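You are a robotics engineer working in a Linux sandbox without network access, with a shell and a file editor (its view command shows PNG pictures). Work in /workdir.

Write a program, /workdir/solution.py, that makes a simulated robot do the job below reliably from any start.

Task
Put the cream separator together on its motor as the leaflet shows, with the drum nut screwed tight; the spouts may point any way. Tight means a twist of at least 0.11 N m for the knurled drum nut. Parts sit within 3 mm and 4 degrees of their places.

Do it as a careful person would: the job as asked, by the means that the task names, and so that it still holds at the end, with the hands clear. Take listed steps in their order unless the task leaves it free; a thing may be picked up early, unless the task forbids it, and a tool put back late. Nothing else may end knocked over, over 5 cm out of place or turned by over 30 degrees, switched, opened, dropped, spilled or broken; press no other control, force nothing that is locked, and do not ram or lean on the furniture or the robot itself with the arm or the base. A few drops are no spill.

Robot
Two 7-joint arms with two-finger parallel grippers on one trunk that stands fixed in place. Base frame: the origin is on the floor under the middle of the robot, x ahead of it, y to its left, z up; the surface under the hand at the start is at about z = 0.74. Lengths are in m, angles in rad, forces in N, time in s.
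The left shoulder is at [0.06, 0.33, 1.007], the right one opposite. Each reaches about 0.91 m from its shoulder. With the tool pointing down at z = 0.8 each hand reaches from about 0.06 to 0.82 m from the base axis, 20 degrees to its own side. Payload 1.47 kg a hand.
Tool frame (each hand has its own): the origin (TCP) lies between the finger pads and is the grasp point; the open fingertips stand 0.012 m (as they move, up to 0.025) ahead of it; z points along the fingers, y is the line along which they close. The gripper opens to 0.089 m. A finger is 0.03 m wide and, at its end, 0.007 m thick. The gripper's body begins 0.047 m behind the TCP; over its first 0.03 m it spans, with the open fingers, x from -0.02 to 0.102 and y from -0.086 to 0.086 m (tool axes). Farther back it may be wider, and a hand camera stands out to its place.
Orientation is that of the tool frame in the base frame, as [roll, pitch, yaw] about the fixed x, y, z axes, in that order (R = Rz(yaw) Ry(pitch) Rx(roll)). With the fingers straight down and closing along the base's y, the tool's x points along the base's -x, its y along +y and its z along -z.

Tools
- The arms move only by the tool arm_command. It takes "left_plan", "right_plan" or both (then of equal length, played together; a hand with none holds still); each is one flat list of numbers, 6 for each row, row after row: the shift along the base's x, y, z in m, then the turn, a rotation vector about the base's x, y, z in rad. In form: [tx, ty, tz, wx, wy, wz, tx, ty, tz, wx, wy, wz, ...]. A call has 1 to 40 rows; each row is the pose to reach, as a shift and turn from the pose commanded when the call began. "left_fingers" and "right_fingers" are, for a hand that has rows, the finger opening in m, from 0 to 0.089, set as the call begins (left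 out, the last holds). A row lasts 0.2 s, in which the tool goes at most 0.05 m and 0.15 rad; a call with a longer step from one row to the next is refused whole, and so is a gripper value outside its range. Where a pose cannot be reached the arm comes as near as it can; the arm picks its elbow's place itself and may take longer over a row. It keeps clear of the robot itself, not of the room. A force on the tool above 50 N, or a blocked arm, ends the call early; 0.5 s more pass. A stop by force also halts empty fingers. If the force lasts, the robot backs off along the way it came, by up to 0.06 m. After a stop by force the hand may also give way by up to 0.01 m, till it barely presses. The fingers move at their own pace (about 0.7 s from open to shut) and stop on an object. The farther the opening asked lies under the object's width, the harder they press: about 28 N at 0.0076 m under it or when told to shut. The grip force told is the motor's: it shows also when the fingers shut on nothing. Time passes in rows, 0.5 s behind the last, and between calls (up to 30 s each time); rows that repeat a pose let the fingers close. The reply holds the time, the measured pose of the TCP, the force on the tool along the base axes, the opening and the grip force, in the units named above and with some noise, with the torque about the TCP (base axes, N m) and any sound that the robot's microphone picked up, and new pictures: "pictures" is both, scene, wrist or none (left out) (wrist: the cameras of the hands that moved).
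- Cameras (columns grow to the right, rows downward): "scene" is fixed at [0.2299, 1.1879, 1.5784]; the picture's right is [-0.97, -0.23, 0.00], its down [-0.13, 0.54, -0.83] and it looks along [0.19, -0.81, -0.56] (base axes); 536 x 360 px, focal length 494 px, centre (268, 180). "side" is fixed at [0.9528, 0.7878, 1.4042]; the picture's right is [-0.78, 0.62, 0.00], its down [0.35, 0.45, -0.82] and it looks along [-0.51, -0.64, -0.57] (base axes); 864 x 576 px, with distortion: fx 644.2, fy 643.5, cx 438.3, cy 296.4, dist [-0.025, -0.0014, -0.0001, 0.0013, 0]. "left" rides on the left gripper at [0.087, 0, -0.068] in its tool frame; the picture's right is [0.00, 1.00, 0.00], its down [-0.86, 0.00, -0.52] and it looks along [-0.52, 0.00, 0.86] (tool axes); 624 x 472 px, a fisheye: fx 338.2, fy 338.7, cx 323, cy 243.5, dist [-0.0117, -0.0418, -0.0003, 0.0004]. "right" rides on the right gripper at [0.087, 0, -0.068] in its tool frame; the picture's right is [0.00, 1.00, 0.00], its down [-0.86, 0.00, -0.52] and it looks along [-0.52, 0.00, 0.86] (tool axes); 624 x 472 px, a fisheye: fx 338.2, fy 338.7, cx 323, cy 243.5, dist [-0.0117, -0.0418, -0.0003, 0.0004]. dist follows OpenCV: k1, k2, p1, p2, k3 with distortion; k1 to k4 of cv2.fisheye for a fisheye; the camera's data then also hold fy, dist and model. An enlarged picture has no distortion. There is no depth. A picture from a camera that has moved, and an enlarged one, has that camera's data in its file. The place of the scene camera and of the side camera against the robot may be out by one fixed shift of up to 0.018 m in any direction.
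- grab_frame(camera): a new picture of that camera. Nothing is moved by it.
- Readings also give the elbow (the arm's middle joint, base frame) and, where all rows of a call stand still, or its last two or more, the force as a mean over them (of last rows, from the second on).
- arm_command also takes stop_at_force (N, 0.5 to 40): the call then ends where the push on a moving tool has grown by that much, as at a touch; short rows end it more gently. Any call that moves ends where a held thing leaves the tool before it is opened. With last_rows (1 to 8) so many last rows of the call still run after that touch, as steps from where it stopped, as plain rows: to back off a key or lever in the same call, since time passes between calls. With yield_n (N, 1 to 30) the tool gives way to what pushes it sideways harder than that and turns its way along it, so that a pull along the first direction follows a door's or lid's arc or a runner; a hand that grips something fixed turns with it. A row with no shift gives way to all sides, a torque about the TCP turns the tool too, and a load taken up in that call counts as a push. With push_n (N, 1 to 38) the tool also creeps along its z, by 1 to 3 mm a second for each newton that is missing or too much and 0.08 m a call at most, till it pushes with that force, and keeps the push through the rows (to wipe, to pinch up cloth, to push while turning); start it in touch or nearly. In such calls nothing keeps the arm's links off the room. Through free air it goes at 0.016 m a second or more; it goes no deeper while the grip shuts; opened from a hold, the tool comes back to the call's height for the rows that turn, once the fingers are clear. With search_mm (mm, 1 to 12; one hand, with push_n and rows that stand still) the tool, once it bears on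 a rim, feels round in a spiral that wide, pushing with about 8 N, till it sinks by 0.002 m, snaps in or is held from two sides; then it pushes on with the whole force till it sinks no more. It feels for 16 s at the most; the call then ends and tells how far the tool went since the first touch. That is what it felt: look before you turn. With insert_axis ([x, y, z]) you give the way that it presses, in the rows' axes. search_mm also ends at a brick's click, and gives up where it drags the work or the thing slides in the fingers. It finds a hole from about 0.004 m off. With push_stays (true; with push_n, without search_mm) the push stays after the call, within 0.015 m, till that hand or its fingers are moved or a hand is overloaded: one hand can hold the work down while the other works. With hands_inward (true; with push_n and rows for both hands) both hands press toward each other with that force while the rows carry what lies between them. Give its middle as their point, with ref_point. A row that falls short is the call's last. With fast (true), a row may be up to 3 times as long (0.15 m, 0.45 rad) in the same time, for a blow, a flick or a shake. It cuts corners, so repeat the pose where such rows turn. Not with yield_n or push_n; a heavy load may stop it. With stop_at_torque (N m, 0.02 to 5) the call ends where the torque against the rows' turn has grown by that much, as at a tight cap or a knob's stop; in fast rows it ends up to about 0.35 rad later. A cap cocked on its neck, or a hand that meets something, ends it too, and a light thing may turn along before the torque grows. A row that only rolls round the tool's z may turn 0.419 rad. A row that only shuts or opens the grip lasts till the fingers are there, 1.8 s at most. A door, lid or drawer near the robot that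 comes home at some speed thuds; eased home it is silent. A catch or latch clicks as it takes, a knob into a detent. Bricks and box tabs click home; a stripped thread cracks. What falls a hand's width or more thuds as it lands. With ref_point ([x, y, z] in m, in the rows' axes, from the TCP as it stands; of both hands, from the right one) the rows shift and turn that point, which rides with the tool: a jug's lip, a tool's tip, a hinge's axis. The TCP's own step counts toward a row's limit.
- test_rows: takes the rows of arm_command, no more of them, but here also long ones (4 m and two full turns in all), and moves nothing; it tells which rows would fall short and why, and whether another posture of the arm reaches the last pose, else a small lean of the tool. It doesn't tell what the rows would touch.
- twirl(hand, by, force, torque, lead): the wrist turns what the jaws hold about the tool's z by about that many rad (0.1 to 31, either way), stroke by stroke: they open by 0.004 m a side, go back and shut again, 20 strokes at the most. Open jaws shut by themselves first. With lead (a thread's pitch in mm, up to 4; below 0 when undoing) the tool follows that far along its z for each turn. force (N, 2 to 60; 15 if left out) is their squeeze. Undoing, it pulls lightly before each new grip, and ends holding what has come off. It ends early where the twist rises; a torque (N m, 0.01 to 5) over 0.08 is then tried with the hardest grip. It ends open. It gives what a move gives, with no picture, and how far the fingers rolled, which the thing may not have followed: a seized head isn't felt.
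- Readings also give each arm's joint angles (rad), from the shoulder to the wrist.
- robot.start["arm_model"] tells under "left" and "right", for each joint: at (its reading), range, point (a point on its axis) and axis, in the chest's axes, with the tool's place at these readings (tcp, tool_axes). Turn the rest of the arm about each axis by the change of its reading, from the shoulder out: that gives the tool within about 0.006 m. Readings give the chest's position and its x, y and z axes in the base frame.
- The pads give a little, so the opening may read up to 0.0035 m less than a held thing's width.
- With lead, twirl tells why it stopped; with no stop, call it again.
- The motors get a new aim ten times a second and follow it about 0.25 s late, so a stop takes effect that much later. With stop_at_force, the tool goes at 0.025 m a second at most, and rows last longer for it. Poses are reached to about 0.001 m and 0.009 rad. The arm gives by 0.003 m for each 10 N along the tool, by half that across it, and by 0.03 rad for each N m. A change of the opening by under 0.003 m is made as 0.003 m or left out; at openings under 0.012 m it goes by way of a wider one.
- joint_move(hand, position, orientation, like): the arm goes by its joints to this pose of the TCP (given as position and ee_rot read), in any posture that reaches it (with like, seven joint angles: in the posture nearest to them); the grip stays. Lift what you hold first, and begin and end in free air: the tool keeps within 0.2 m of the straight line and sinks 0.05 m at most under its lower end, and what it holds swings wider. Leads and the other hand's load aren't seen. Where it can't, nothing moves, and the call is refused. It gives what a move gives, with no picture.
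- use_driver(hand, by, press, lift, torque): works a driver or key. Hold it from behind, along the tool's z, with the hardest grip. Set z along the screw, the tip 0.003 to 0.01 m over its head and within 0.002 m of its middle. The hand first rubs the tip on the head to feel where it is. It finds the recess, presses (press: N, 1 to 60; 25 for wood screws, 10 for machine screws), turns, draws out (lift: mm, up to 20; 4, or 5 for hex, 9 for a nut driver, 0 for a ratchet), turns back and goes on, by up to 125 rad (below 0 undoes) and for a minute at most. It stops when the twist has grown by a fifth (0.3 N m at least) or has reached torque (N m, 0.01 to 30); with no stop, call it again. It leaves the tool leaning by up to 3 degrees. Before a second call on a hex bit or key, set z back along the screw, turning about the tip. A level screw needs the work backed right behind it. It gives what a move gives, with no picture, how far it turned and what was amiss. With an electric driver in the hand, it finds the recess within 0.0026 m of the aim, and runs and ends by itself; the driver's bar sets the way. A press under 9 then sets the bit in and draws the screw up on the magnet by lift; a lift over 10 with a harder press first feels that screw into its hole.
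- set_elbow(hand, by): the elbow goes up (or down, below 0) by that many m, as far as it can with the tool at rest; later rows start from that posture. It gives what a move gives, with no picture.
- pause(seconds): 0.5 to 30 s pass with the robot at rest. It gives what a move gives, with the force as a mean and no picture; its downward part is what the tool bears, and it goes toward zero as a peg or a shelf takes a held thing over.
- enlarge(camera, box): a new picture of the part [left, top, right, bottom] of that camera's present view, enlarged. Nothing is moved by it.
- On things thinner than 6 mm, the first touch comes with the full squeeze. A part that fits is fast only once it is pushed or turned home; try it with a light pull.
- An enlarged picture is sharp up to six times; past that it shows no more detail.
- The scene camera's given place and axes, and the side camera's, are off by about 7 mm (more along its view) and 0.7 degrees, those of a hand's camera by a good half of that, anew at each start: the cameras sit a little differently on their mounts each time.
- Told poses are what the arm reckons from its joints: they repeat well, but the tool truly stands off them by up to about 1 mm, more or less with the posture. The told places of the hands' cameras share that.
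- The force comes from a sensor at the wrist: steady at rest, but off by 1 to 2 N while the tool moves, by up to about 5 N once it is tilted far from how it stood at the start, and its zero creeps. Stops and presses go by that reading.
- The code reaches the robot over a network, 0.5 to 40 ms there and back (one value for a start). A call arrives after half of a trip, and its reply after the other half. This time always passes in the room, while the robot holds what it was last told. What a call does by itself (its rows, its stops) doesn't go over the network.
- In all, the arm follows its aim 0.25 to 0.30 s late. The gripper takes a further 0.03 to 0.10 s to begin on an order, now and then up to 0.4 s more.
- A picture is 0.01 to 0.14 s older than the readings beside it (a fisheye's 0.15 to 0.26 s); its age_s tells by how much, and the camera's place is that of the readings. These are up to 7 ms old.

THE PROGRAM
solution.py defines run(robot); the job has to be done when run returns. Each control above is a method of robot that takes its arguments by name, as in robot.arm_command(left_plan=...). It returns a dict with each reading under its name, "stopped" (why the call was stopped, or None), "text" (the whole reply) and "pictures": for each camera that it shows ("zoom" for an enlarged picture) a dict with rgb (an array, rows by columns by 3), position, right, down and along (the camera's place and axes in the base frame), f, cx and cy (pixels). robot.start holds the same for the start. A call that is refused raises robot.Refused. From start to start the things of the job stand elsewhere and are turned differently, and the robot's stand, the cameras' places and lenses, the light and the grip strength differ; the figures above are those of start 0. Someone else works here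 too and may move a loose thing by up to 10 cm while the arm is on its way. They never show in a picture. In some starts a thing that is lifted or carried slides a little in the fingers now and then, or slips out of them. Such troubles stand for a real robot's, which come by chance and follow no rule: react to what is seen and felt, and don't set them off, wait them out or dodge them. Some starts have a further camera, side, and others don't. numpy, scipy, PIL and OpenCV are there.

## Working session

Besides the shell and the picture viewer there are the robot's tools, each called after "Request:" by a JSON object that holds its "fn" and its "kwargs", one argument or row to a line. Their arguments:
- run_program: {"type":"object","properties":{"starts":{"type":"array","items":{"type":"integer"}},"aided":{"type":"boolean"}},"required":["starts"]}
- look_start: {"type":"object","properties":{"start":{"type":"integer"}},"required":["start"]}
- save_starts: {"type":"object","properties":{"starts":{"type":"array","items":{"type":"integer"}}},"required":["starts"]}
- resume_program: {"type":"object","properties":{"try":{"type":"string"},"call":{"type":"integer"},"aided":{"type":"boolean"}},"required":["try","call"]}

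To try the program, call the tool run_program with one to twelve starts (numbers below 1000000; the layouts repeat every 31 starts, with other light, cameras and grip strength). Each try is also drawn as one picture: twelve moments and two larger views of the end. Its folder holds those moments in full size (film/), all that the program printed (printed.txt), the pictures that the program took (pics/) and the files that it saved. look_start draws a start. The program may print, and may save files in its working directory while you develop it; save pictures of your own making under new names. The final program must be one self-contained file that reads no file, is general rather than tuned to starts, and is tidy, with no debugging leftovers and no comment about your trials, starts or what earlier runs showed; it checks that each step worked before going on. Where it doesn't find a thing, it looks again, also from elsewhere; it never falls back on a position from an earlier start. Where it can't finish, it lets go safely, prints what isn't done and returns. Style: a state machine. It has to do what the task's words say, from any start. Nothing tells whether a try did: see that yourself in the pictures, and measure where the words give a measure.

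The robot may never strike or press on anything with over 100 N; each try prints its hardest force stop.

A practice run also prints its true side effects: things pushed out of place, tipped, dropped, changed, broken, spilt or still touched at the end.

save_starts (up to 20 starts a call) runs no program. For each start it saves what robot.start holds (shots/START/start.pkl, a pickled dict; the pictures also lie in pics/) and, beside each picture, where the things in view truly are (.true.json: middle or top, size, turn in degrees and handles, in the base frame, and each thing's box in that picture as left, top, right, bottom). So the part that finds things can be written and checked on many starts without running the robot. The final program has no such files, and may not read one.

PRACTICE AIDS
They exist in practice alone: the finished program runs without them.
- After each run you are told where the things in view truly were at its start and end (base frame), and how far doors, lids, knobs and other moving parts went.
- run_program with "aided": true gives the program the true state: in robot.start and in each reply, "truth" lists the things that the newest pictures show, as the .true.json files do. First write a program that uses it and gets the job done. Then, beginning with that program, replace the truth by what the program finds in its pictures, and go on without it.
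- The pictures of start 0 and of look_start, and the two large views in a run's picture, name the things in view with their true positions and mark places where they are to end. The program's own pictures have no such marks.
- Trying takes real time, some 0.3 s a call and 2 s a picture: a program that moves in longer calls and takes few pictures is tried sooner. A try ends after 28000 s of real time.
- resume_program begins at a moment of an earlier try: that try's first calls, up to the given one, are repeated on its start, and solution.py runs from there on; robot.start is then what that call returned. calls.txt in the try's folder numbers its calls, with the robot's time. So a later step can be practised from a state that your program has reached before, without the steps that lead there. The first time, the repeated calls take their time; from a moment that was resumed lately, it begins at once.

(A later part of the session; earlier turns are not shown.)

```bash
cd /workdir; sed -n 1,330p dev/p1_vision.py
```

```text
"""Puts the cream separator together on its motor, in the order of the leaflet.

Every part is a body of revolution.  The hand cameras find the parts by the
edges of their profiles, and a state machine picks, carries, seats and checks
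them one by one.  Lengths are in metres and angles in radians unless marked.
"""
import copy
import itertools
from dataclasses import dataclass, fields

import cv2
import numpy as np
from scipy import ndimage, optimize, spatial
from scipy.spatial.transform import Rotation

MM = 0.001
TABLE = 0.74
UP = np.array([0.0, 0.0, 1.0])
CELL, TILE = 2.5 * MM, 24       # the search grid on the table, and the cells to a tile's side
SURE = 0.5                      # share of its edges that a picture shows of a body that is where expected
CLEAR = 0.6                     # the same for a body that might be anywhere
PIPE_HEIGHT = 17 * MM           # of a pipe's middle over its spout's foot


def unit(v):
    return v / np.linalg.norm(v, axis=-1, keepdims=True)


def turn(vector):
    return Rotation.from_rotvec(vector).as_matrix()


def heading(angle):
    return np.array([np.cos(angle), np.sin(angle), 0.0])


def apart(a, b):
    """Distance of two points as seen from above."""
    return float(np.hypot(a[0] - b[0], a[1] - b[1]))


def grid(*axes):
    return np.stack(np.meshgrid(*axes, indexing="ij"), -1).reshape(-1, len(axes))


def span(reach, step):
    n = int(np.ceil(reach / step - 1e-9))
    return np.arange(-n, n + 1) * step


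# ------------------------------------------------------------------ shapes

class Shape:
    """A body of revolution.  The profile, as (radius, height) in mm, runs up
    the outside and down the inside; `soft` names its corners that are round,
    and `pipe` is how far a pipe reaches out from its axis."""

    def __init__(self, name, tint, profile, soft=(), pipe=0):
        self.name, self.tint, self.soft, self.pipe = name, tint, soft, pipe * MM
        self.profile = np.array(profile, float) * MM
        self.radius, self.height = self.profile.max(0)
        step = np.diff(self.profile, axis=0)
        self.normals = unit(np.c_[step[:, 1], -step[:, 0]])

    def outline(self, eye, spacing):
        """Points and tangents of the edges seen from `eye`, in its own frame."""
        points, tangents = [], []
        far, toward = np.hypot(eye[0], eye[1]) + 1e-9, np.arctan2(eye[1], eye[0])
        for i, (r, z) in enumerate(self.profile):
            a = np.linspace(0, 2 * np.pi, int(2 * np.pi * r / spacing), endpoint=False) + i
            if i in self.soft:
                before, after = (n[0] * (far * np.cos(a - toward) - r) + n[1] * (eye[2] - z)
                                 for n in (self.normals[i - 1], self.normals[i]))
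                a = a[before * after < 0]
            points.append(np.c_[r * np.cos(a), r * np.sin(a), np.full(len(a), z)])
            tangents.append(np.c_[-np.sin(a), np.cos(a), np.zeros(len(a))])
        for low, high, n in zip(self.profile, self.profile[1:], self.normals):
            count = int(np.linalg.norm(high - low) / spacing)
            if n[0] < 0.1 or count == 0:
                continue
            grazing = (n[0] * low[0] - n[1] * (eye[2] - low[1])) / (n[0] * far)
            if abs(grazing) < 1:
                r, z = (low + np.outer((np.arange(count) + 0.5) / count, high - low)).T
                for a in toward + np.arccos(grazing) * np.array([1, -1]):
                    points.append(np.outer(r, heading(a)) + np.outer(z, UP))
                    along = unit((high - low)[0] * heading(a) + (high - low)[1] * UP)
                    tangents.append(np.tile(along, (count, 1)))
        points, tangents = np.vstack(points), np.vstack(tangents)
        seen = ~self.hides(points, eye)
        return points[seen], tangents[seen]

    def hides(self, points, eye):
        """Which of the points this body hides from `eye`, in its own frame."""
        d = unit(eye - points)
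        hidden = np.zeros(len(points), bool)
        for (r1, z1), (r2, z2) in zip(self.profile, self.profile[1:]):
            if z1 == z2:
                t = (z1 - points[:, 2]) / (d[:, 2] + 1e-12)
                r = np.hypot(*(points[:, :2] + t[:, None] * d[:, :2]).T)
                hidden |= (t > 0.4 * MM) & (r > min(r1, r2)) & (r < max(r1, r2))
                continue
            slope = (r2 - r1) / (z2 - z1)
            r = r1 + slope * (points[:, 2] - z1)
            a = d[:, 0] ** 2 + d[:, 1] ** 2 - (slope * d[:, 2]) ** 2 + 1e-12
            b = (points[:, :2] * d[:, :2]).sum(1) - r * slope * d[:, 2]
            square = b * b - a * ((points[:, :2] ** 2).sum(1) - r * r)
            for sign in (1, -1):
                t = (sign * np.sqrt(np.maximum(square, 0)) - b) / a
                z = points[:, 2] + t * d[:, 2]
                hidden |= (square > 0) & (t > 0.4 * MM) & (z > min(z1, z2)) & (z < max(z1, z2))
        return hidden

    def skin(self, count=16):
        """Points spread over the faces, in its own frame."""
        area = (self.profile[:-1, 0] + self.profile[1:, 0]) \
            * np.linalg.norm(np.diff(self.profile, axis=0), axis=1)
        total = np.r_[0, np.cumsum(area)]
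        share = (np.arange(count * count) + 0.5) / count ** 2 * total[-1]
        r, z = (np.interp(share, total, column) for column in self.profile.T)
        a = np.arange(len(r)) * 2.4
        return np.c_[r * np.cos(a), r * np.sin(a), z]

    def marks(self, spacing):
        """Points (radius, height) along the profile."""
        return np.vstack([np.linspace(a, b, int(np.linalg.norm(b - a) / spacing) + 2)
                          for a, b in zip(self.profile, self.profile[1:])])

    def roof(self, radii):
        """How high it rises at these distances from its axis."""
        r, z = self.marks(0.5 * MM).T
        highest = np.full(int(self.radius / MM) + 2, -np.inf)
        np.maximum.at(highest, (r / MM).astype(int), z)
        return highest[np.minimum(radii / MM, len(highest) - 1).astype(int)]

    def resting_tilts(self):
        """The tilts at which it may lie on a flat top."""
        corners = np.vstack([self.profile, [0, self.height], [0, 0], [self.profile[0, 0], 0]])
        hull = spatial.ConvexHull(corners)
        long = np.linalg.norm(np.diff(corners[hull.simplices], axis=1)[:, 0], axis=1) > 8 * MM
        return {0.0, *np.round(np.arccos(-hull.equations[long & (hull.equations[:, 0] > -0.5), 1]), 2)}


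MOTOR = Shape("motor", "pale", [
    (77, 0), (77, 6), (77.5, 12), (69.2, 48), (67, 55.4), (61, 60), (53, 60.3), (53, 92),
    (48.5, 92), (47, 90.4), (47, 60), (12, 60), (12, 64), (5, 64), (5, 84), (3.2, 88), (0, 88)],
    soft=(1, 2, 3, 4, 5, 14))
# Posts (distance from the axis, radius, height) that enclose one of its three feet, or the start of its cord.
BRACKET = np.array([(72, 17, 28), (90, 19, 9)]) * MM
BASE = Shape("drum base", "pale", [
    (0, 0), (36, 0), (36, 7.4), (32.2, 8.2), (12.5, 8.6), (12.5, 23.8), (11.7, 24.7), (9, 24.7),
    (9.1, 73.8), (7.5, 75.7), (0, 75.7)], soft=(7,))
CONE = Shape("drum cone", "pale", [
    (12, 15.5), (30.7, 0), (13, 17.4), (13, 23), (12.2, 24.2), (10.6, 24.2), (9.5, 23.2),
    (9.5, 15.2)])
HOOD = Shape("drum hood", "pale", [
    (35.6, 0), (35.6, 29), (15.5, 49.1), (15.5, 56), (14.7, 57.1), (10.6, 57.1), (9.5, 56.1),
    (9.5, 48.3)])
NUT = Shape("drum nut", "yellow", [
    (15.7, 0), (15.7, 12), (15, 13), (10.5, 13), (9.5, 12), (9.5, 1)])
SKIM = Shape("skim milk spout", "blue", [
    (58, 6.5), (58, 32), (56, 32), (55, 30.7), (55, 9), (41.5, 9), (41.3, 19), (39, 18.8),
    (39, 6)], pipe=125)
CREAM = Shape("cream spout", "yellow", [
    (58, 6.5), (58, 32), (56, 32), (55, 30.7), (55, 9), (31.5, 9), (31.3, 19), (29, 18.8),
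    (29, 6)], pipe=107)
CHAMBER = Shape("float chamber", "pale", [
    (58, 6), (58, 10), (36.3, 10), (36.1, 34), (33.8, 34), (33, 32.6), (33, 10), (2.8, 10)],
    soft=(4, 6))
FLOAT = Shape("float", "red", [(0, 0), (28.3, 0), (28.5, 11.6), (27, 13.1), (0, 13.1)])
HOPPER = Shape("milk hopper", "pale", [
    (41, 7), (75.1, 35.4), (75.1, 58), (73.8, 58), (73.8, 36.6), (40, 9.6), (10.8, 9.6),
    (10.2, 25.6), (7, 25.6), (5.8, 23.7), (5.8, 10)])
PLUG = Shape("hopper plug", "black", [
    (0, 0), (3.2, 0), (4.9, 2.3), (4.9, 14.5), (8, 14.5), (8, 18), (4.4, 18), (4.4, 45.5),
    (9, 45.5), (11, 47.7), (11, 61), (10.3, 62.5), (8.2, 64), (0, 64)],
    soft=(1, 2, 3, 6, 7, 8, 9, 10, 11, 12))
BLOCK = Shape("round block", "wood", [(24, 0), (24, 19), (23.2, 20), (6.7, 20), (5.7, 19), (5.7, 5)])

# Bounds on redness, blueness and brightness, each as a logarithm against the table's.
TINTS = {"pale": ((-0.7, -0.25, -0.7), (0.0, 0.35, 1.5)),
         "yellow": ((-0.5, -1.8, -0.9), (0.25, -0.25, 1.5)),
         "blue": ((-1.3, 0.2, -0.9), (-0.3, 0.9, 1.0)),
         "red": ((0.05, -0.3, -0.2), (1.2, 0.35, 1.5)),
         "black": ((-0.6, -0.3, -2.0), (0.3, 0.35, -0.25)),
         "wood": ((-0.4, -0.35, -0.2), (-0.05, 0.05, 0.8))}


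@dataclass(eq=False)
class Body:
    """A shape somewhere: `foot` is the lower end of its axis."""
    shape: Shape
    foot: np.ndarray
    axis: np.ndarray = None
    score: float = 0.0
    pipe: float = None

    def __post_init__(self):
        self.foot = np.array(self.foot, float)
        self.axis = UP if self.axis is None else unit(np.array(self.axis, float))

    @property
    def frame(self):
        x = unit(np.cross(np.eye(3)[np.argmin(np.abs(self.axis))], self.axis))
        return np.c_[x, np.cross(self.axis, x), self.axis]

    @property
    def tilt(self):
        return float(np.arccos(np.clip(self.axis[2], -1, 1)))

    @property
    def fallen(self):
        """Whether it does not stand squarely on the table."""
        return self.tilt > 0.06 or self.foot[2] > TABLE + 3 * MM

    @property
    def middle(self):
        return self.at(self.shape.height / 2)

    def at(self, height):
        return self.foot + self.axis * height

    def moved(self, shift, twist=np.zeros(3), pivot=np.zeros(3)):
        rotation = turn(twist)
        return Body(self.shape, pivot + shift + rotation @ (self.foot - pivot),
                    rotation @ self.axis, self.score, self.pipe)

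    def outline(self, eye, spacing):
        frame = self.frame
        points, tangents = self.shape.outline((eye - self.foot) @ frame, spacing)
        return self.foot + points @ frame.T, tangents @ frame.T

    def hides(self, points, eye):
        frame = self.frame
        return self.shape.hides((points - self.foot) @ frame, (eye - self.foot) @ frame)

    def rings(self, count=24):
        a = np.linspace(0, 2 * np.pi, count, endpoint=False)
        own = [np.c_[r * np.cos(a), r * np.sin(a), np.full(count, z)] for r, z in self.shape.profile]
        return self.foot + np.vstack(own) @ self.frame.T

    def points(self):
        """Points all over it, and round its foot."""
        sole = self.rings()[:24] - self.shape.profile[0, 1] * self.axis
        return np.vstack([sole, self.rings(), self.foot + self.shape.skin() @ self.frame.T])


# ------------------------------------------------------------------ pictures

def fingertip(opening):
    """How far the fingertips stand ahead of the TCP."""
    return np.sqrt(0.055 ** 2 - (opening / 2 - 0.0085) ** 2) - 0.0297


def hand_boxes(opening):
    """Corners (low, high) in the tool frame of what a hand's camera sees of the hand."""
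    w, tip = opening / 2, fingertip(opening)
    boxes = [((-0.03, -0.055, -0.15), (0.03, 0.055, -0.046))]
    for x, near, far, back, front in ((0.017, -0.001, 0.009, 0.042, -0.001),
                                      (0.011, 0.0, 0.017, 0.042, 0.007),
                                      (0.016, -0.01, 0.045, 0.11, 0.038)):
        boxes.append(((-x, w + near, tip - back), (x, w + far, tip - front)))
        boxes.append(((-x, -w - far, tip - back), (x, -w - near, tip - front)))
    return np.array(boxes)


class View:
    """A picture from a hand's camera.  `mount` corrects the told place of the
    camera: a shift and a turn in the camera's own axes."""
    BINS = 8

    def __init__(self, picture, tool, opening, mount):
        self.picture, self.tool, self.opening = picture, tool, opening
        self.f, self.fy = picture["f"], picture.get("fy", picture["f"])
        self.middle = np.array([picture["cx"], picture["cy"]])
        self.fisheye = picture["dist"] if picture.get("model") == "fisheye" else None
        self.remount(mount)
        self.rgb = picture["rgb"]
        self.size = np.array(self.rgb.shape[1::-1])
        self.tone = cv2.GaussianBlur(np.sqrt(self.rgb.astype(np.float32) + 4), (0, 0), 0.7)
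        self.grain = 0.02 + float(np.median(np.linalg.norm(self.gradient(1), axis=2)))
        self.glare = cv2.erode((self.rgb.min(2) > 250).astype(np.uint8), np.ones((5, 5), np.uint8))
        self.maps = {}

    def gradient(self, across):
        return cv2.Sobel(self.tone, cv2.CV_32F, across, 1 - across) / 8

    def remount(self, mount):
        axes = np.array([self.picture[k] for k in ("right", "down", "along")], float).T
        self.eye = self.picture["position"] + axes @ mount[:3]
        self.axes = axes @ turn(mount[3:])

    def project(self, points):
        c = (np.atleast_2d(points) - self.eye) @ self.axes
        if self.fisheye is None:
            scale = 1 / np.maximum(c[:, 2], 1e-3)
        else:
            r = np.hypot(c[:, 0], c[:, 1]) + 1e-9
            t = np.arctan2(r, c[:, 2])
            bent = t * np.polyval([*self.fisheye[::-1], 1], t * t)
            scale = np.where(t < 1.25, bent, 10) / r
        return self.middle + c[:, :2] * scale[:, None] * [self.f, self.fy]

    def pixel(self, point):
        """How much a pixel covers at a point."""
        return np.linalg.norm(point - self.eye) / self.f

    def shows(self, points, pixels):
        """Which points lie in the picture and are not behind the hand."""
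        good = ((pixels > 3) & (pixels < self.size - 4)).all(1)
        if self.fisheye is not None:
            good &= np.linalg.norm(pixels - self.middle, axis=1) < 0.92 * self.f
        position, axes = self.tool
        eye = (self.eye - position) @ axes
        rays = (points - position) @ axes - eye + 1e-12
        for box in hand_boxes(self.opening):
            t = (box[:, None] - eye) / rays
            enter, leave = t.min(0).max(1), t.max(0).min(1)
            good &= ~((enter < leave) & (enter < 1) & (leave > 0))
        return good

    def edges(self, body, spacing, others=()):
        """The body's visible edge points, their pixels and their normals there,
        and what share of its outline they are."""
        points, tangents = body.outline(self.eye, spacing)
        pixels = self.project(points)
        along = unit(self.project(points + 0.1 * MM * tangents) - pixels + 1e-12)
        good = self.shows(points, pixels)
        for other in others:
            good &= ~other.hides(points, self.eye)
        normals = np.c_[-along[:, 1], along[:, 0]]
```

```bash
cd /workdir; sed -n 330,645p dev/p1_vision.py
```

```text
        normals = np.c_[-along[:, 1], along[:, 0]]
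        return points[good], pixels[good], normals[good], good.sum() / max(len(good), 1)

    def edge_maps(self, slack):
        """For each direction, how much an edge across it lies within `slack` pixels."""
        slack = int(round(slack))
        if 0 not in self.maps:
            dx, dy = self.gradient(1), self.gradient(0)
            slopes = [np.linalg.norm(dx * float(np.cos(a)) + dy * float(np.sin(a)), axis=2)
                      for a in np.arange(self.BINS) * np.pi / self.BINS]
            maps = []
            for k, slope in enumerate(slopes):
                crest = slope - 0.6 * slopes[k - self.BINS // 2] \
                    - 0.5 * cv2.blur(slope, (9, 9)) - 0.5 * self.grain
                crest = np.maximum(crest, 0)
                maps.append((255 * crest / (crest + 1.5 * self.grain) + 0.5).astype(np.uint8))
            self.maps[0] = np.array(maps)
        if slack not in self.maps:
            disc = cv2.getStructuringElement(cv2.MORPH_ELLIPSE, (2 * slack + 1,) * 2)
            self.maps[slack] = np.array([
                cv2.blur(cv2.dilate(m, disc), (slack | 1,) * 2) for m in self.maps[0]])
        return self.maps[slack]

    def without(self, bodies):
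        """This view, blind to the edges that these bodies account for."""
        view, maps = copy.copy(self), self.edge_maps(0).copy()
        for body in bodies:
            others = [other for other in bodies if other is not body and apart(other.foot, body.foot) < 0.15]
            _, pixels, normals, _ = self.edges(body, 2 * self.pixel(body.foot), others)
            for pixel, k in zip((pixels + 0.5).astype(int).tolist(), self.bins(normals)):
                for near in (k - 1, k, (k + 1) % self.BINS):
                    cv2.circle(maps[near], pixel, 3, 0, -1)
        view.maps = {0: maps}
        return view

    def bins(self, normals):
        return np.round(np.arctan2(normals[:, 1], normals[:, 0]) / np.pi * self.BINS).astype(int) % self.BINS

    def match(self, pixels, normals, slack):
        """Edge strength at pixels (..., n, 2) whose edges have these normals (n, 2)."""
        u = np.clip((pixels + 0.5).astype(np.int32), 0, self.size - 1)
        return self.edge_maps(slack)[self.bins(normals), u[..., 1], u[..., 0]] / np.float32(255)

    def nearest_edges(self, pixels, normals, width):
        """How far along each normal the likeliest edge lies, and how sure that is."""
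        s = span(2 * width + 1.5, 0.5)
        along = np.c_[normals[:, 1], -normals[:, 0]]
        line = 0
        for k in (-1.5, 0, 1.5):
            q = ((pixels + k * along)[:, None] + s[:, None] * normals[:, None]).astype(np.float32)
            line = line + cv2.remap(self.tone, q[..., 0], q[..., 1], cv2.INTER_LINEAR,
                                    borderMode=cv2.BORDER_REPLICATE) / 3
        slope = np.linalg.norm(line[:, 4:] - line[:, :-4], axis=2) / 2
        before, here, after, s = slope[:, :-2], slope[:, 1:-1], slope[:, 2:], s[3:-3]
        peak = np.maximum(here - self.grain, 0) * ((here > before) & (here >= after))
        sure = peak / (peak + 3 * self.grain) * np.exp(-0.5 * (s / width) ** 2)
        best = (np.arange(len(pixels)), sure.argmax(1))
        bend = np.maximum(2 * here[best] - before[best] - after[best], 1e-6)
        return s[best[1]] + np.clip(0.25 * (after[best] - before[best]) / bend, -0.25, 0.25), sure[best]

    def sample(self, image, points):
        u = np.clip((self.project(points) + 0.5).astype(int), 0, self.size - 1)
        return image[u[:, 1], u[:, 0]]

    def tints(self, points):
        """Redness, blueness and brightness at the points, as logarithms."""
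        r, g, b = 2 * np.log(self.sample(self.tone, points)).T
        return np.c_[r - g, b - g, np.maximum(np.maximum(r, g), b)]

    def sees(self, points, others=()):
        good = self.shows(points, self.project(points))
        for other in others:
            good &= ~other.hides(points, self.eye)
        return good

    def cover(self, bodies):
        """The pixels that the bodies take up."""
        mask = np.zeros(self.rgb.shape[:2], np.uint8)
        for body in bodies:
            pixels = np.clip(self.project(body.rings()), -4000, 4000)
            cv2.fillConvexPoly(mask, cv2.convexHull(pixels.astype(np.int32)), 1)
        return mask


# ------------------------------------------------------------------ finding and fitting

def flow(view, points, moves, pivot):
    """Pixel motion (n, 2, k) of the points for each of the moves (k, 6)."""
    here, tiny = view.project(points), 1e-3
    return np.stack([(view.project(points + tiny * (m[:3] + np.cross(m[3:], points - pivot))) - here)
                     / tiny for m in moves], -1)


def rate(view, body, others=()):
    """How well the picture bears out the body (0 to 1), and how much of it is in view.
    A pale body's edges do not count against it where the picture is overexposed."""
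    pixel = view.pixel(body.foot)
    points, pixels, normals, share = view.edges(body, max(3 * pixel, 1 * MM), others)
    if len(pixels) < 8:
        return 0.0, 0.0
    blind = min(view.sample(view.glare, points).mean(), 0.3) * (body.shape.tint == "pale")
    return float(view.match(pixels, normals, 1).mean() / (1 - blind)), share


def scan(view, body, moves, pivot, others=()):
    """Tries poses on ever finer grids.  Each of the moves (k, 6), a shift and a
    turn about the pivot, is as large as the pose may be off in that way."""
    spacing = max(body.shape.radius / 14, 2 * view.pixel(body.foot))
    for _ in range(6):
        points, pixels, normals, _ = view.edges(body, spacing, others)
        if len(points) < 8:
            break
        motion = flow(view, points, moves, pivot)
        slopes = np.einsum("nik,ni->nk", motion, normals)
        squares, mix = np.linalg.eigh(slopes.T @ slopes / len(slopes))
        moves, motion, reach = mix.T @ moves, motion @ mix, np.sqrt(2 * np.abs(squares)) + 1e-6
        step = 1.0
        while np.prod(2 * np.round(reach / step) + 1) > 5000:
            step *= 1.2
        amounts = grid(*[span(step * np.round(r / step), step) / r for r in reach])
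        spots = pixels + (amounts @ motion.reshape(-1, len(moves)).T).reshape(len(amounts), -1, 2)
        scores = view.match(spots, normals, max(0.6 * step, 1)).mean(1) - 0.005 * (amounts ** 2).sum(1)
        body = body.moved(*np.split(amounts[scores.argmax()] @ moves, 2), pivot)
        if step == 1:
            break
        moves = moves * np.minimum(1, 2 * step / reach)[:, None]
    return body


def refine(views, body, moves, pivot, others=(), widths=(3, 2, 1.5, 1.2, 1)):
    """Pulls the body's edges onto those of the pictures.  Each of the moves (k, 6)
    is as large as the pose may be expected to be off in that way."""
    total = np.zeros(len(moves))
    for width in widths:
        marks = []
        for view in views:
            points, pixels, normals, _ = view.edges(body, max(3 * view.pixel(body.foot), 0.7 * MM), others)
            if len(points) >= 8:
                marks.append((*view.nearest_edges(pixels, normals, width),
                              np.einsum("nik,ni->nk", flow(view, points, moves, pivot), normals)))
        if not marks:
            break
        gaps, sure, slopes = map(np.concatenate, zip(*marks))
        step = np.zeros(len(moves))
        for _ in range(3):
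            weight = 0.1 * sure / (1 + ((gaps - slopes @ step) / (0.6 * width)) ** 2)
            step = np.linalg.solve(slopes.T @ (slopes * weight[:, None]) + np.eye(len(moves)),
                                   slopes.T @ (gaps * weight) - total)
        total += step
        body = body.moved(*np.split(step @ moves, 2), pivot)
    body = body.moved(np.zeros(3))
    scores, shares = np.array([rate(view, body, others) for view in views]).T
    body.score = float(scores @ shares / max(shares.sum(), 1e-9))
    return body


def likelier(near, far):
    """Of two fits, the one near what was expected, unless the other is clearly better."""
    return far if far.score > near.score + 0.04 else near


def fit(view, body, moves, pivot, others=()):
    return refine([view], scan(view, body, moves, pivot, others), moves, pivot, others)


def doubts(body, reach, rise, lean):
    """Moves by `reach` sideways, by `rise` up or down, and by `lean` of the body's axis."""
    moves = np.vstack([np.diag([reach, reach, rise, 0, 0, 0])[:3], np.c_[np.zeros((2, 3)), lean * body.frame.T[:2]]])
    return moves[moves.any(1)]


def locate(view, body, reach, others=(), rise=0.7 * MM, lean=0.0):
    """The body near where it is expected."""
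    return fit(view, body, doubts(body, reach, rise, lean), body.middle, others)


def relocate(view, body, reach, others=()):
    """A loose body near where it was seen before."""
    rise, lean = (4 * MM, 0.1) if body.fallen else (0.7 * MM, 0.02)
    return locate(view, body, reach, others, rise, lean)


def glance(view, body, shifts, slack):
    """Rough scores of the body when moved by each of the shifts, and how much of it is then in view."""
    there = body.moved(np.median(shifts, 0))
    points, tangents = there.outline(view.eye, max(body.shape.radius / 5, 4 * MM))
    along = unit(view.project(points + 0.1 * MM * tangents) - view.project(points) + 1e-12)
    spots = view.project((points - there.foot + body.foot + shifts[:, None]).reshape(-1, 3))
    spots = np.clip(spots, 0, view.size - 1).reshape(len(shifts), -1, 2)
    good = open_pixels(view)[spots[..., 1].astype(int), spots[..., 0].astype(int)]
    strength = view.match(spots, np.c_[-along[:, 1], along[:, 0]], slack / view.pixel(there.foot))
    return (strength * good).mean(1), good.mean(1)


def sweep(views, body, corner, where, known):
    """Scores of the body when set down at the marked points of a grid on the table."""
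    offsets = (grid(np.arange(TILE), np.arange(TILE)) - (TILE - 1) / 2) * CELL
    sums, weights = np.zeros((2,) + where.shape)
    tiles = np.argwhere(where.reshape(len(where) // TILE, TILE, -1, TILE).any((1, 3)))
    for view in views:
        free = (1 - view.cover(known)) * open_pixels(view)
        score, weight = np.zeros((2,) + sums.shape)
        for i, j in tiles:
            middle = corner + (np.array([i, j]) * TILE + (TILE - 1) / 2) * CELL
            there = body.moved(np.r_[middle - body.foot[:2], 0])
            pixel = view.pixel(there.foot)
            around = view.project(there.foot)[0]
            if pixel > 2 * MM or (around < -40).any() or (around > view.size + 40).any():
                continue
            points, tangents = there.outline(view.eye, max(body.shape.radius / 5, 3 * MM))
            pixels = view.project(points)
            along = unit(view.project(points + 0.1 * MM * tangents) - pixels + 1e-12)
            motion = flow(view, points, np.eye(6)[:2], there.foot)
            spots = pixels + (offsets @ motion.reshape(-1, 2).T).reshape(len(offsets), -1, 2)
            u = np.clip((spots + 0.5).astype(np.int32), 0, view.size - 1)
            good = free[u[..., 1], u[..., 0]]
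            strength = view.match(spots, np.c_[-along[:, 1], along[:, 0]], max(1.3 * MM / pixel, 1))
            cell = np.s_[i * TILE:(i + 1) * TILE, j * TILE:(j + 1) * TILE]
            share = good.mean(1)
            score[cell] = ((strength * good).mean(1) / np.maximum(share, 0.7)).reshape(TILE, TILE)
            weight[cell] = (share ** 3 * (MM / pixel) ** 3).reshape(TILE, TILE)
        sums += ndimage.maximum_filter(score, 3) * weight
        weights += weight
    return where * sums / np.maximum(weights, 0.1)


def table_tint(view, around, radii):
    points = np.array([[*around[:2], TABLE]]) + np.vstack(
        [r * heading(a) for r in radii for a in np.arange(40) * np.pi / 20])
    good = view.sees(points)
    return np.median(view.tints(points[good] if good.any() else points), 0)


def own_tint(view, body, others=()):
    points = body.foot + body.shape.skin() @ body.frame.T
    good = view.sees(points, [body, *others])
    return np.median(view.tints(points[good] if good.any() else points), 0)


def has_tint(view, body, others=()):
    """Whether a whole picture shows the body's colour there."""
    table = table_tint(view, body.foot, body.shape.radius + np.array([0.015, 0.03, 0.045]))
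    low, high = TINTS[body.shape.tint]
    tint = own_tint(view, body, others) - table
    return bool(((tint > low) & (tint < high)).all())


def pipe_bearing(views, body, others=()):
    """Which way a spout's pipe points, from where its colour goes on outside
    the ring, and how clearly the pictures show that (0 to 1)."""
    angles, radii = np.arange(120) * np.pi / 60, np.linspace(0.075, body.shape.pipe - 0.005, 8)
    points = body.at(PIPE_HEIGHT) + np.vstack([np.outer(radii, heading(a)) for a in angles])
    alike, looks = np.zeros((2, len(points)))
    for view in views:
        if rate(view, body, others)[1] > 0.4 and has_tint(view, body, others):
            unlike = (view.tints(points) - own_tint(view, body, others))[:, :2]
            seen = view.sees(points, [body, *others])
            alike += seen * np.exp(-(unlike ** 2).sum(1) / 0.35 ** 2)
            looks += seen
    alike = (alike / np.maximum(looks, 1)).reshape(len(angles), -1).mean(1)
    alike = ndimage.gaussian_filter1d(alike, 1.5, mode="wrap")
    return float(angles[alike.argmax()]), float(alike.max())


def calibrate(views, motor):
    """The camera's mount, and the motor's place as this arm reckons it, from
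    enlarged pictures of the motor taken from several sides and heights."""
    seen = [locate(view, motor, 16 * MM, rise=7 * MM, lean=0.01) for view in views]
    good = [(view, body) for view, body in zip(views, seen) if body.score > SURE]
    if len(good) < 4:
        return None
    views, seen = zip(*good)
    doubt = np.array([4, 4, 4, 7, 7, 7, 15, 15]) * MM
    guess = np.zeros(8)
    for width in (2, 2, 1.5):
        marks = []
        for view, body in zip(views, seen):
            points, pixels, normals, _ = view.edges(body, 5 * view.pixel(body.foot))
            gaps, sure = view.nearest_edges(pixels, normals, width)
            marks.append((points - body.foot, pixels + gaps[:, None] * normals, normals * sure[:, None]))

        def misses(guess):
            out = [3 * guess / doubt]
            for view, (points, pixels, normals) in zip(views, marks):
                view.remount(guess[:6])
                there = view.project(motor.foot + [*guess[6:], 0] + points)
                out.append(((there - pixels) * normals).sum(1))
            return np.concatenate(out)

        guess = optimize.least_squares(misses, guess, x_scale=doubt, loss="soft_l1", f_scale=2).x
        misses(guess)
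        found = motor.moved(np.r_[guess[6:], 0])
        seen = [refine([view], found, np.eye(6)[:3] * MM, found.foot, widths=(5, 3, 2)) for view in views]
    return guess[:6], found.foot


def open_pixels(view):
    """The pixels that look past the hand."""
    if "open" not in view.maps:
        mask = np.zeros(view.rgb.shape[:2], np.uint8)
        mask[3:-3, 3:-3] = 1
        if view.fisheye is not None:
            rows, columns = np.indices(mask.shape)
            mask[np.hypot(columns - view.middle[0], rows - view.middle[1]) > 0.92 * view.f] = 0
        position, axes = view.tool
        for box in hand_boxes(view.opening):
            points = grid(*np.linspace(*box, 6).T) @ axes.T + position
            points = points[unit(points - view.eye) @ view.axes[:, 2] > 0.35]
            if len(points) > 2:
                cv2.fillConvexPoly(mask, cv2.convexHull(view.project(points).astype(np.int32)), 0)
        view.maps["open"] = mask
    return view.maps["open"]
```

```bash
cd /workdir; cat dev/p2_arm.py
```

```text
# ------------------------------------------------------------------ arms

PADS, FINGERS = 14, 20      # so many of the hand's balls are its pads, and its whole fingers


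class Trouble(Exception):
    """A step did not go as it should."""


def attitude(phi, lean=0.0):
    """Tool axes with the camera on the side `phi` and the fingers leaning that way."""
    c, s = np.cos(lean), np.sin(lean)
    out = heading(phi)
    return np.c_[c * out + s * UP, -heading(phi + np.pi / 2), s * out - c * UP]


def camera_side(axes):
    return np.arctan2(axes[0, 1], -axes[1, 1])


def wrapped(angle):
    return (angle + np.pi) % (2 * np.pi) - np.pi


def righting(axis, onto=UP):
    """The least turn that takes `axis` onto another direction."""
    cross = np.cross(axis, onto)
    size = np.linalg.norm(cross) + 1e-12
    return turn(cross / size * np.arctan2(size, axis @ onto))


def hand_balls(opening):
    """The hand as balls in the tool frame, from the fingertips back."""
    w, tip = opening / 2, fingertip(opening)
    finger = [(x, w + 0.0035, tip - 0.005, 0.006) for x in (-0.011, 0, 0.011)] \
        + [(x, w + 0.006, tip - back, 0.010) for x in (-0.007, 0.007) for back in (0.018, 0.033)] \
        + [(0, w + 0.012, tip - 0.05, 0.017), (0, w + 0.024, -0.055, 0.018), (0, 0.04, -0.078, 0.022)]
    balls = [(x, side * y, z, r) for x, y, z, r in finger for side in (1, -1)]
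    balls += [(0, y, -0.075, 0.032) for y in (-0.022, 0.022)]
    balls += [(0, y, z, 0.044) for y in (-0.01, 0.01) for z in (-0.11, -0.145)]
    balls += [(0, 0, z, 0.048) for z in (-0.185, -0.225, -0.26)]
    balls += [(-0.042, 0, -0.102, 0.024), (0.056, 0, -0.105, 0.018), (0.093, 0, -0.085, 0.025)]
    return np.c_[balls, np.zeros(len(balls))]


def gap_between(balls, others):
    gaps = np.linalg.norm(balls[:, None, :3] - others[:, :3], axis=2) - others[:, 3]
    return (gaps.min(1) - balls[:, 3:].sum(1)).min()


class Chain:
    """The kinematics of an arm, kept in the posture with the elbow over the
    line from the shoulder to the wrist."""
    FREE = [0, 1, 3, 4, 5, 6]

    def __init__(self, model, chest):
        self.zero, self.points = np.array(model["at"]), np.array(model["point"])
        self.lines, self.limits = unit(np.array(model["axis"])), np.array(model["range"])
        self.tcp, self.tool = np.array(model["tcp"]), np.array(model["tool_axes"]).T
        self.chest = np.array(chest)
        self.shoulder = self.chest + self.points[0]
        self.cross = np.array([np.cross(np.eye(3), line) for line in self.lines])

    def forward(self, joints):
        """The tool's place and axes, and a point and the direction of each joint's axis."""
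        by = (joints - self.zero)[:, None, None]
        turns = np.eye(3) + np.sin(by) * self.cross + (1 - np.cos(by)) * self.cross @ self.cross
        axes, origin, points, lines = np.eye(3), self.chest, [], []
        for rotation, point, line in zip(turns, self.points, self.lines):
            points.append(axes @ point + origin)
            lines.append(axes @ line)
            origin, axes = origin + axes @ (point - rotation @ point), axes @ rotation
        return axes @ self.tcp + origin, axes @ self.tool, np.array(points), np.array(lines)

    def bearing(self, point):
        return np.arctan2(point[1] - self.shoulder[1], point[0] - self.shoulder[0])

    def solve(self, position, axes):
        """Joint angles for a pose, or None."""
        bearing, sense = self.bearing(position), self.lines[0, 2]
        roll = wrapped(bearing - camera_side(axes))
        seeds = [(0.3, 1.7, 0, 1.0, sense * roll)]
        if axes[2, 2] > -0.6:
            seeds = [(0.3, 2.3, forearm, wrist, roll) for forearm, wrist in
                     ((0, -0.8), (1.3, 1.0), (-1.3, 1.0)) for roll in (0, 1.6, -1.6)]
        for shoulder, *rest in seeds:
            joints = self.descend(np.array([sense * bearing, shoulder, 0, *rest]), position, axes)
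            if joints is not None and 0.8 < joints[3] < 2.8 \
                    and ((joints > self.limits[:, 0] + 0.15) & (joints < self.limits[:, 1] - 0.15)).all():
                return joints
        return None

    def descend(self, joints, position, axes):
        for _ in range(14):
            place, tool, points, lines = self.forward(joints)
            error = np.r_[position - place, 0.3 * Rotation.from_matrix(axes @ tool.T).as_rotvec()]
            if np.abs(error).max() < 0.3 * MM:
                return joints
            slopes = np.c_[np.cross(lines, place - points), 0.3 * lines][self.FREE]
            step = np.linalg.solve(slopes @ slopes.T + 1e-4 * np.eye(6), slopes @ error)
            joints[self.FREE] += step * min(1, 0.5 / np.abs(step).max())
        return None

    def balls(self, joints, opening, load=None):
        """Hand and arm as rows of x, y, z, radius and the radius of a flat disc
        about that ball.  `load` holds more such rows, in the tool frame."""
        position, axes, points, lines = self.forward(joints)
        balls = hand_balls(opening) if load is None else np.vstack([hand_balls(opening), load])
        balls[:, :3] = position + balls[:, :3] @ axes.T
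        elbow, wrist = points[3], points[4]
        back = lines[4] * np.sign(lines[4] @ (elbow - wrist))
        forearm = wrist + np.vstack([np.outer([0.04, -0.04], lines[5]), np.outer(np.arange(1, 5) * 0.065, back)])
        return np.vstack([balls, [*elbow, 0.07, 0], [*(elbow + self.shoulder) / 2, 0.07, 0],
                          *([*point, 0.055, 0] for point in forearm)])


class Link:
    """The robot and its latest readings."""

    def __init__(self, robot):
        self.robot, self.readings = robot, robot.start

    def call(self, control, **arguments):
        try:
            reply = getattr(self.robot, control)(**arguments)
        except self.robot.Refused as refusal:
            raise Trouble(f"{control} was refused: {refusal}") from None
        self.readings = {**self.readings, **reply}
        return reply


class Arm:
    """One arm with its fingers and its camera.  The two arms reckon places a
    little differently, so each keeps its own place of the motor."""

    def __init__(self, link, side):
        self.link, self.side = link, side
        start = link.readings
        self.chain = Chain(start["arm_model"][side], start["chest position"])
        self.mount = np.zeros(6)
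        self.lens = start["pictures"][side]
        self.lens_pose = self.position, self.axes
        self.parking = self.chain.shoulder + [0.3, 0, -0.05], attitude(0)
        self.motor = None
        self.settled = True

    def reading(self, name):
        return np.array(self.link.readings[f"{self.side}_{name}"], float)

    @property
    def position(self):
        return self.reading("position")

    @property
    def axes(self):
        return Rotation.from_euler("xyz", self.reading("ee_rot")).as_matrix()

    @property
    def opening(self):
        return float(self.reading("opening"))

    @property
    def joints(self):
        return self.reading("joint angles")

    def jump(self, position, axes, joints):
        """Goes through free air by the joints, in stages where they turn far."""
        for stage in np.linspace(self.joints, joints, int(np.abs(joints - self.joints).max() / 2) + 2)[1:-1]:
            self.swing(*self.chain.forward(stage)[:2], stage)
        self.swing(position, axes, joints)

    def swing(self, position, axes, joints):
        """One such stage.  Where the robot refuses it, the tool follows the same path in rows."""
        self.settled = False
        try:
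            stopped = self.link.call("joint_move", hand=self.side, position=position.tolist(), like=joints.tolist(),
                                     orientation=Rotation.from_matrix(axes).as_euler("xyz").tolist())["stopped"]
        except Trouble:
            poses = [self.chain.forward(stage)[:2] for stage in np.linspace(self.joints, joints, 5)[1:-1]]
            stopped = next(filter(None, (self.slide(*pose) for pose in [*poses, (position, axes)])), None)
        if stopped:
            raise Trouble(stopped)

    def rows(self, rows, **options):
        self.settled = False
        options[f"{self.side}_plan"] = np.ravel(rows).astype(float).tolist()
        return self.link.call("arm_command", **options)["stopped"]

    def slide(self, position, axes=None, step=0.03, **options):
        """Goes in a straight line.  Returns why it stopped, or None."""
        twist = np.zeros(3) if axes is None else Rotation.from_matrix(axes @ self.axes.T).as_rotvec()
        shift = position - self.position
        count = int(np.ceil(max(np.linalg.norm(shift) / step, np.linalg.norm(twist) / 0.12, 1)))
        count = min(count, 40)
        return self.rows(np.outer(np.arange(1, count + 1) / count, np.r_[shift, twist]), **options)

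    def fingers(self, opening):
        self.rows(np.zeros(6), **{f"{self.side}_fingers": float(np.clip(opening, 0, 0.089))})

    def twirl(self, by, torque, lead):
        """Turns what the jaws hold, stroke by stroke.  Returns why it stopped, or None."""
        self.settled = False
        return self.link.call("twirl", hand=self.side, by=by, force=15, torque=torque, lead=lead)["stopped"]

    def force(self):
        self.settle()
        return self.reading("force")

    def settle(self):
        if not self.settled:
            self.link.call("pause", seconds=0.5)
            self.settled = True

    def told_lens(self, position, axes):
        """The camera's data for a pose of the tool."""
        rotation = axes @ self.lens_pose[1].T
        lens = {**self.lens, **{k: rotation @ self.lens[k] for k in ("right", "down", "along")}}
        lens["position"] = position + rotation @ (self.lens["position"] - self.lens_pose[0])
        return lens

    def view(self, picture):
        return View(picture, (self.position, self.axes), self.opening, self.mount)

    def look(self):
        """The whole picture of the hand's camera."""
        self.settle()
        return self.view(self.link.call("grab_frame", camera=self.side)["pictures"][self.side])

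    def zoom(self, points, margin):
        """An enlarged picture that shows these points and a margin round them."""
        self.settle()
        whole = self.view(self.told_lens(self.position, self.axes))
        pixels = np.clip(whole.project(points), 0, whole.size)
        middle = (pixels.min(0) + pixels.max(0)) / 2
        half = np.ptp(pixels, axis=0).max() / 2 + margin / whole.pixel(points.mean(0))
        half = np.clip(half, 55, whole.size.min() / 2)
        middle = np.clip(middle, half, whole.size - half)
        box = np.r_[middle - half, middle + half].astype(int).tolist()
        return self.view(self.link.call("enlarge", camera=self.side, box=box)["pictures"]["zoom"])
```

```bash
cd /workdir; sed -n 1,290p dev/p3_bench.py
```

```text
# ------------------------------------------------------------------ the table

def posts(body):
    """Upright tubes (x, y, inner radius, outer radius, top) that enclose a body and all under it."""
    outer, z = body.shape.marks(6 * MM).T
    inner = 0 * outer
    if body.tilt < 0.06:
        radii = np.arange(0.5 * MM, body.shape.radius, MM)
        roof = np.maximum(body.shape.roof(radii), 0)
        firsts = np.flatnonzero(np.diff(roof // (5 * MM), prepend=-1))
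        inner, outer, z = radii[firsts], np.maximum.reduceat(radii, firsts), np.maximum.reduceat(roof, firsts)
    x, y, z = (body.foot + np.outer(z, body.axis)).T
    tubes = [*np.c_[x, y, inner - MM, outer + 1.5 * MM, z + outer * np.sin(body.tilt)]]
    tubes += [[x, y, 0, 0.011, z + 0.011] for x, y, z in pipe_points(body)]
    if body.shape is MOTOR:
        tubes += [[*(body.foot + far * heading(bearing))[:2], 0, radius, TABLE + top]
                  for bearing in np.radians([0, 60, 180, -60]) for far, radius, top in BRACKET]
    return np.array(tubes)


def pipe_points(body):
    if body.pipe is None:
        return np.zeros((0, 3))
    return body.at(PIPE_HEIGHT) + np.outer(np.linspace(0.065, body.shape.pipe - 0.005, 5), heading(body.pipe))


def postures(shape):
    """The ways in which a fallen body may rest, with its middle at the origin,
    each with whether it rests so on the bare table."""
    most = 1.0 if shape not in GIRTHS else np.pi / 2 if shape in (NUT, FLOAT) else np.pi
    resting = shape.resting_tilts()
    for tilt in sorted({*resting, *np.arange(0.2, most, 0.22)}):
        if tilt < most + 0.01:
            for a in np.linspace(0, 2 * np.pi, int(26 * abs(np.sin(tilt))) + 1, endpoint=False):
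                axis = np.sin(tilt) * heading(a) + np.cos(tilt) * UP
                yield Body(shape, -axis * shape.height / 2, axis), tilt in resting


def find(views, shape):
    """A large thing that stands anywhere in front of the robot, or None."""
    corner, where = np.array([0.25, -0.42]), np.ones((9 * TILE, 14 * TILE), bool)
    scores = sweep(views, Body(shape, TABLE * UP), corner, where, [])
    body = Body(shape, [*corner + CELL * np.array(np.unravel_index(scores.argmax(), scores.shape)), TABLE])
    return body if scores.max() > SURE else None


class Bench:
    """What stands on the table, and how far a hand stays clear of it."""
    AREA, TILES = np.array([0.30, 0.69]), (12, 23)
    SLOPE = np.radians(60)                      # of what rises behind the table
    SHELF = np.array([-0.48, -0.395, 0.67])     # from the motor to the room's wall shelf, which hangs beyond that

    def __init__(self, motor):
        self.motor, self.stack, self.loose, self.doubted = motor, [motor], [], []
        self.corner = motor.foot[:2] - self.AREA
        self.xs, self.ys = (c + CELL * np.arange(n * TILE) for c, n in zip(self.corner, self.TILES))
        self.table = np.ones((len(self.xs), len(self.ys)), bool)
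        self.back, self.sides = np.full(len(self.ys), np.inf), (-np.inf, np.inf)
        self.enclosures = {}

    @property
    def bodies(self):
        return self.stack + self.loose

    @property
    def top(self):
        return max(body.at(body.shape.height)[2] for body in self.stack)

    def place_motor(self, foot):
        self.motor = self.stack[0] = Body(MOTOR, foot)

    def others(self, body):
        """The bodies that may hide some of this one."""
        return [other for other in self.bodies
                if other is not body and apart(other.foot, body.foot) < 0.25]

    def map_table(self, views):
        """Finds the bare table, its two ends, and what rises behind it."""
        cells = np.c_[grid(self.xs, self.ys), np.full(self.table.size, TABLE)]
        table, other, covered = np.zeros((3, self.table.size), bool)
        for view in views:
            shown = view.sample(open_pixels(view), cells) > 0
            hidden = shown & (view.sample(view.cover(self.bodies), cells) > 0)
            colour = table_tint(view, self.motor.foot, (0.12, 0.15, 0.18, 0.21))
            alike = np.linalg.norm((view.tints(cells) - colour)[:, :2], axis=1) < 0.2
            table |= shown & ~hidden & alike
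            other |= shown & ~hidden & ~alike
            covered |= hidden
        self.table = table.reshape(self.table.shape)
        blocked = ndimage.minimum_filter((~table & (other | ~covered)).reshape(self.table.shape), 19)
        blocked = ndimage.maximum_filter(blocked, 19)
        x, y = self.xs - self.motor.foot[0], self.ys - self.motor.foot[1]
        shut = blocked[np.abs(x) < 0.15].mean(0) > 0.8
        self.sides = (self.ys[shut & (y < 0)].max(initial=self.ys[0]),
                      self.ys[shut & (y > 0)].min(initial=self.ys[-1]))
        behind = np.logical_and.accumulate(blocked[::-1], 0)[::-1] & (x > 0.15)[:, None]
        self.back = ndimage.minimum_filter1d(np.where(behind, self.xs[:, None], self.xs[-1]).min(0), 31)

    def survey(self, views, shapes, least):
        """Finds the loose things of these shapes that stand upright and score at least so, the large ones first."""
        self.loose = []
        self.map_table(views)
        for shape in sorted(set(shapes), key=lambda s: (s is BLOCK, -s.radius, s.name)):
            amid = ndimage.uniform_filter(self.table * 1.0, int((2 * shape.radius + 0.04) / CELL)) > 0.2
            scores = sweep(views, Body(shape, TABLE * UP), self.corner, amid, self.bodies)
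            missing = shapes.count(shape)
            for _ in range(missing + 5):
                i, j = np.unravel_index(scores.argmax(), scores.shape)
                body = self.confirm(views, Body(shape, [self.xs[i], self.ys[j], TABLE]), least)
                near = shape.radius if body else shape.radius / 2
                scores[np.hypot(*np.ix_(self.xs - self.xs[i], self.ys - self.ys[j])) < near] = 0
                if body:
                    self.loose.append(body)
                    missing -= 1
                if not missing:
                    break
        self.map_table(views)

    def confirm(self, views, body, least):
        """The body as the picture that shows it best places it, or None."""
        others = self.others(body)
        if any(apart(body.foot, other.foot) < 0.8 * (body.shape.radius + other.shape.radius) for other in others) \
                or any(m.shape is body.shape and apart(body.foot, m.foot) < 0.012 for m in self.doubted):
            return None
        view = max(views, key=lambda v: rate(v, body, others)[1] ** 2 / v.pixel(body.foot))
        body = locate(view, body, 6 * MM, others)
        if body.score < least or not has_tint(view, body, others):
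            return None
        if body.shape.pipe:
            body.pipe = pipe_bearing(views, body, others)[0]
        return body

    def seek(self, views, shape, around):
        """A body that has fallen near this place and rests there in any way, or None."""
        found = []
        for body in self.guesses([view.without(self.bodies) for view in views], shape, around):
            others = self.others(body)
            view = max(views, key=lambda v: rate(v, body, others)[1])
            moves = doubts(body, 4 * MM, 4 * MM, 0.15)
            fits = [refine(views, start, moves, body.middle, others, widths=(4, 3, 2, 1.5, 1.2, 1))
                    for start in (body, scan(view, body, moves, body.middle, others))]
            found += [body for body in fits if body.points()[:, 2].min() > TABLE - 4 * MM
                      and has_tint(view, body, others)
                      and not any(o.shape is shape and np.linalg.norm(o.middle - body.middle) < 5 * MM for o in others)]
        body = max(found, key=lambda body: body.score, default=None)
        if body is None or body.score < CLEAR:
            return None
        if shape.pipe:
            body.pipe = pipe_bearing(views, body, self.others(body))[0]
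        return body

    def guesses(self, views, shape, around, count=24):
        """The poses that best fit the pictures, of all in which the body touches what is under it."""
        cells = grid(self.xs, self.ys)
        ground = np.full(len(cells), TABLE)
        for body in self.bodies:
            ground = np.maximum(ground, body.foot[2] + body.shape.roof(np.hypot(*(cells - body.foot[:2]).T)))
            for point in pipe_points(body):
                under = np.hypot(*(cells - point[:2]).T) < 0.009
                ground[under] = np.maximum(ground[under], point[2] + 0.008)
        ground = ground.reshape(self.table.shape)
        slack = max(2.5 * MM, 0.08 * max(shape.radius, shape.height))
        tiles = around[:2] + grid(*[span(0.1, 0.1)] * 2)[:, None] + grid(*[span(0.048, 1.6 * slack)] * 2)
        ranked = []
        for body, rests in postures(shape):
            points = body.points()[::3]
            for places in tiles:
                under = np.round((places[:, None] + points[:, :2] - self.corner) / CELL).astype(int)
                i, j = np.clip(under, 0, np.array(ground.shape) - 1).transpose(2, 0, 1)
                shifts = np.c_[places, (ground[i, j] - points[:, 2]).max(1)]
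                shifts = shifts[rests | (ground[i, j].max(1) > TABLE)]
                if len(shifts):
                    scores, shares = np.mean([glance(view, body, shifts, slack) for view in views], 0)
                    scores = scores / np.maximum(shares, 0.6)
                    ranked.append((scores.max(), body.moved(shifts[scores.argmax()])))
        return [body for _, body in sorted(ranked, key=lambda entry: -entry[0])[:count]]

    def free_spots(self, shape, near):
        """Places of bare table where a body would have room, the best first:
        those that are far from other things and not far from `near`."""
        spots = self.motor.foot + grid(span(0.12, 0.04) - 0.03, span(0.44, 0.04), [0])
        reach = max(shape.radius, shape.pipe)
        bare = ndimage.uniform_filter(self.table * 1.0, int((2 * reach + 0.04) / CELL))
        bare = bare[tuple(np.round((spots[:, :2] - self.corner) / CELL).astype(int).T)] > 0.7
        room = np.min([np.hypot(*(spots - other.middle).T[:2]) - max(other.shape.radius, other.shape.pipe)
                       - 0.03 * (other in self.stack) for other in self.bodies], 0) - reach
        order = np.argsort(0.2 * np.hypot(*(spots - near).T[:2]) - np.minimum(room, 0.12))
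        return [spots[k] for k in order if bare[k] and room[k] > 0.01]

    def as_known(self, view, part):
        """Whether the loose things round a part still stand where they were seen."""
        for body in self.others(part):
            others = self.others(body)
            if body in self.loose and rate(view, body, others)[1] > 0.8 \
                    and relocate(view, body, 6 * MM, others).score < 0.6 * body.score:
                return False
        return True

    def clearance(self, balls, without=()):
        """The least gap between the balls and the things, the table, its ends, what is behind it, and the shelf."""
        for body in self.bodies:
            if body not in self.enclosures:
                self.enclosures[body] = posts(body)
        tubes = np.vstack([[0, 0, 0, 0, -np.inf]] + [self.enclosures[b] for b in self.bodies if b not in without]).T
        x, y, z, radius, disc = balls.T[:, :, None]
        far = np.hypot(x - tubes[0], y - tubes[1])
        aside = np.maximum(tubes[2] - far, far - tubes[3]) - disc
        things = np.hypot(np.maximum(aside, 0), np.maximum(z - tubes[4], 0)) - radius
        ends = np.minimum(y - self.sides[0], self.sides[1] - y) - radius - disc
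        behind = (np.interp(y, self.ys, self.back) - x - disc) * np.sin(self.SLOPE) \
            + (z - TABLE) * np.cos(self.SLOPE) - radius
        shelf = np.linalg.norm(np.maximum((balls[:, :3] - self.motor.foot - self.SHELF) * [1, 1, -1], 0), axis=1)
        return min(things.min(), ends.min(), behind.min(), (shelf - balls[:, 3]).min(),
                   (z - TABLE - radius)[PADS:].min())


# ------------------------------------------------------------------ the leaflet's steps

@dataclass
class Step:
    """How a part is held and where it goes.  Given in mm; heights are those of
    its foot over the table."""
    shape: Shape
    seat: float         # its height when it is home
    meets: float        # its height where it first comes to a close fit
    guided: float       # its height under which it may be let go
    width: float        # its width between the pads
    gap: float          # the fingers' opening on the way down to it
    tips: float         # height of the fingertips over its foot
    rise: float         # how much higher they stay for each unit of the hand's slant
    aside: float = 0    # how far off its axis it is held
    along: float = 8    # how far toward the pads' lower corner a slanting hand holds it
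    play: float = 2.2   # how far off the motor's axis it may be left

    def __post_init__(self):
        for field in fields(self)[1:]:
            setattr(self, field.name, getattr(self, field.name) * MM)

    @property
    def home(self):
        return NUT_HOME if self.shape is NUT else self.seat

    @property
    def sides(self):
        """The sides of its axis on which it may be held."""
        return (1, -1) if self.aside else (0,)

    def grip(self, body, phi, lean, side=0):
        """The tool's place and axes for holding the body."""
        axes = righting(UP, body.axis) @ attitude(phi, lean)
        along = self.along * np.clip(lean / 0.15, -1, 1)
        tips = body.at(self.tips + self.rise * abs(np.tan(lean)))
        return tips + axes @ [along, side * self.aside, -fingertip(self.width)], axes

    def hover(self, body):
        """The way from that grip to where the hand stops to look."""
        return body.axis * (max(TABLE + 0.095, body.rings()[:, 2].max() + 0.025) - body.at(self.tips)[2])

    def lowest_tip(self, axes):
        """The height of the fingertips' lowest corner over the TCP."""
        return (grid([-0.016, 0.016], np.array([-1, 1]) * (self.gap / 2 + 0.007), [fingertip(self.width)]) @ axes[2]).min()


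class Crosswise(Step):
    """The grip for a part that has fallen over: across its girth, with the fingers
    closing level.  `lean` is the hand's from the vertical, and `side` moves it along the pads."""

    def __init__(self, shape):
        width = 2 * shape.radius / MM
        super().__init__(shape, 0, 0, 0, width, min(width + 18, 89), GIRTHS[shape], 0)

    @property
    def sides(self):
        return 0, 1, -1

    def grip(self, body, phi, lean, side=0):
        if np.sin(body.tilt) > 0.1:
            phi += wrapped(2 * (np.arctan2(*body.axis[1::-1]) - phi)) / 2
        axes = attitude(phi, lean)
        return body.at(self.tips) + axes @ [side * 9 * MM, 0, 6 * MM - fingertip(self.width)], axes

    def hover(self, body):
        return UP * np.linalg.norm(super().hover(body))


STEPS = [
    Step(BASE, 64.2, 88, 69, 18.2, 42, 48, 0),
    Step(CONE, 74, 126, 80, 25.8, 44, 17.6, 3),
```

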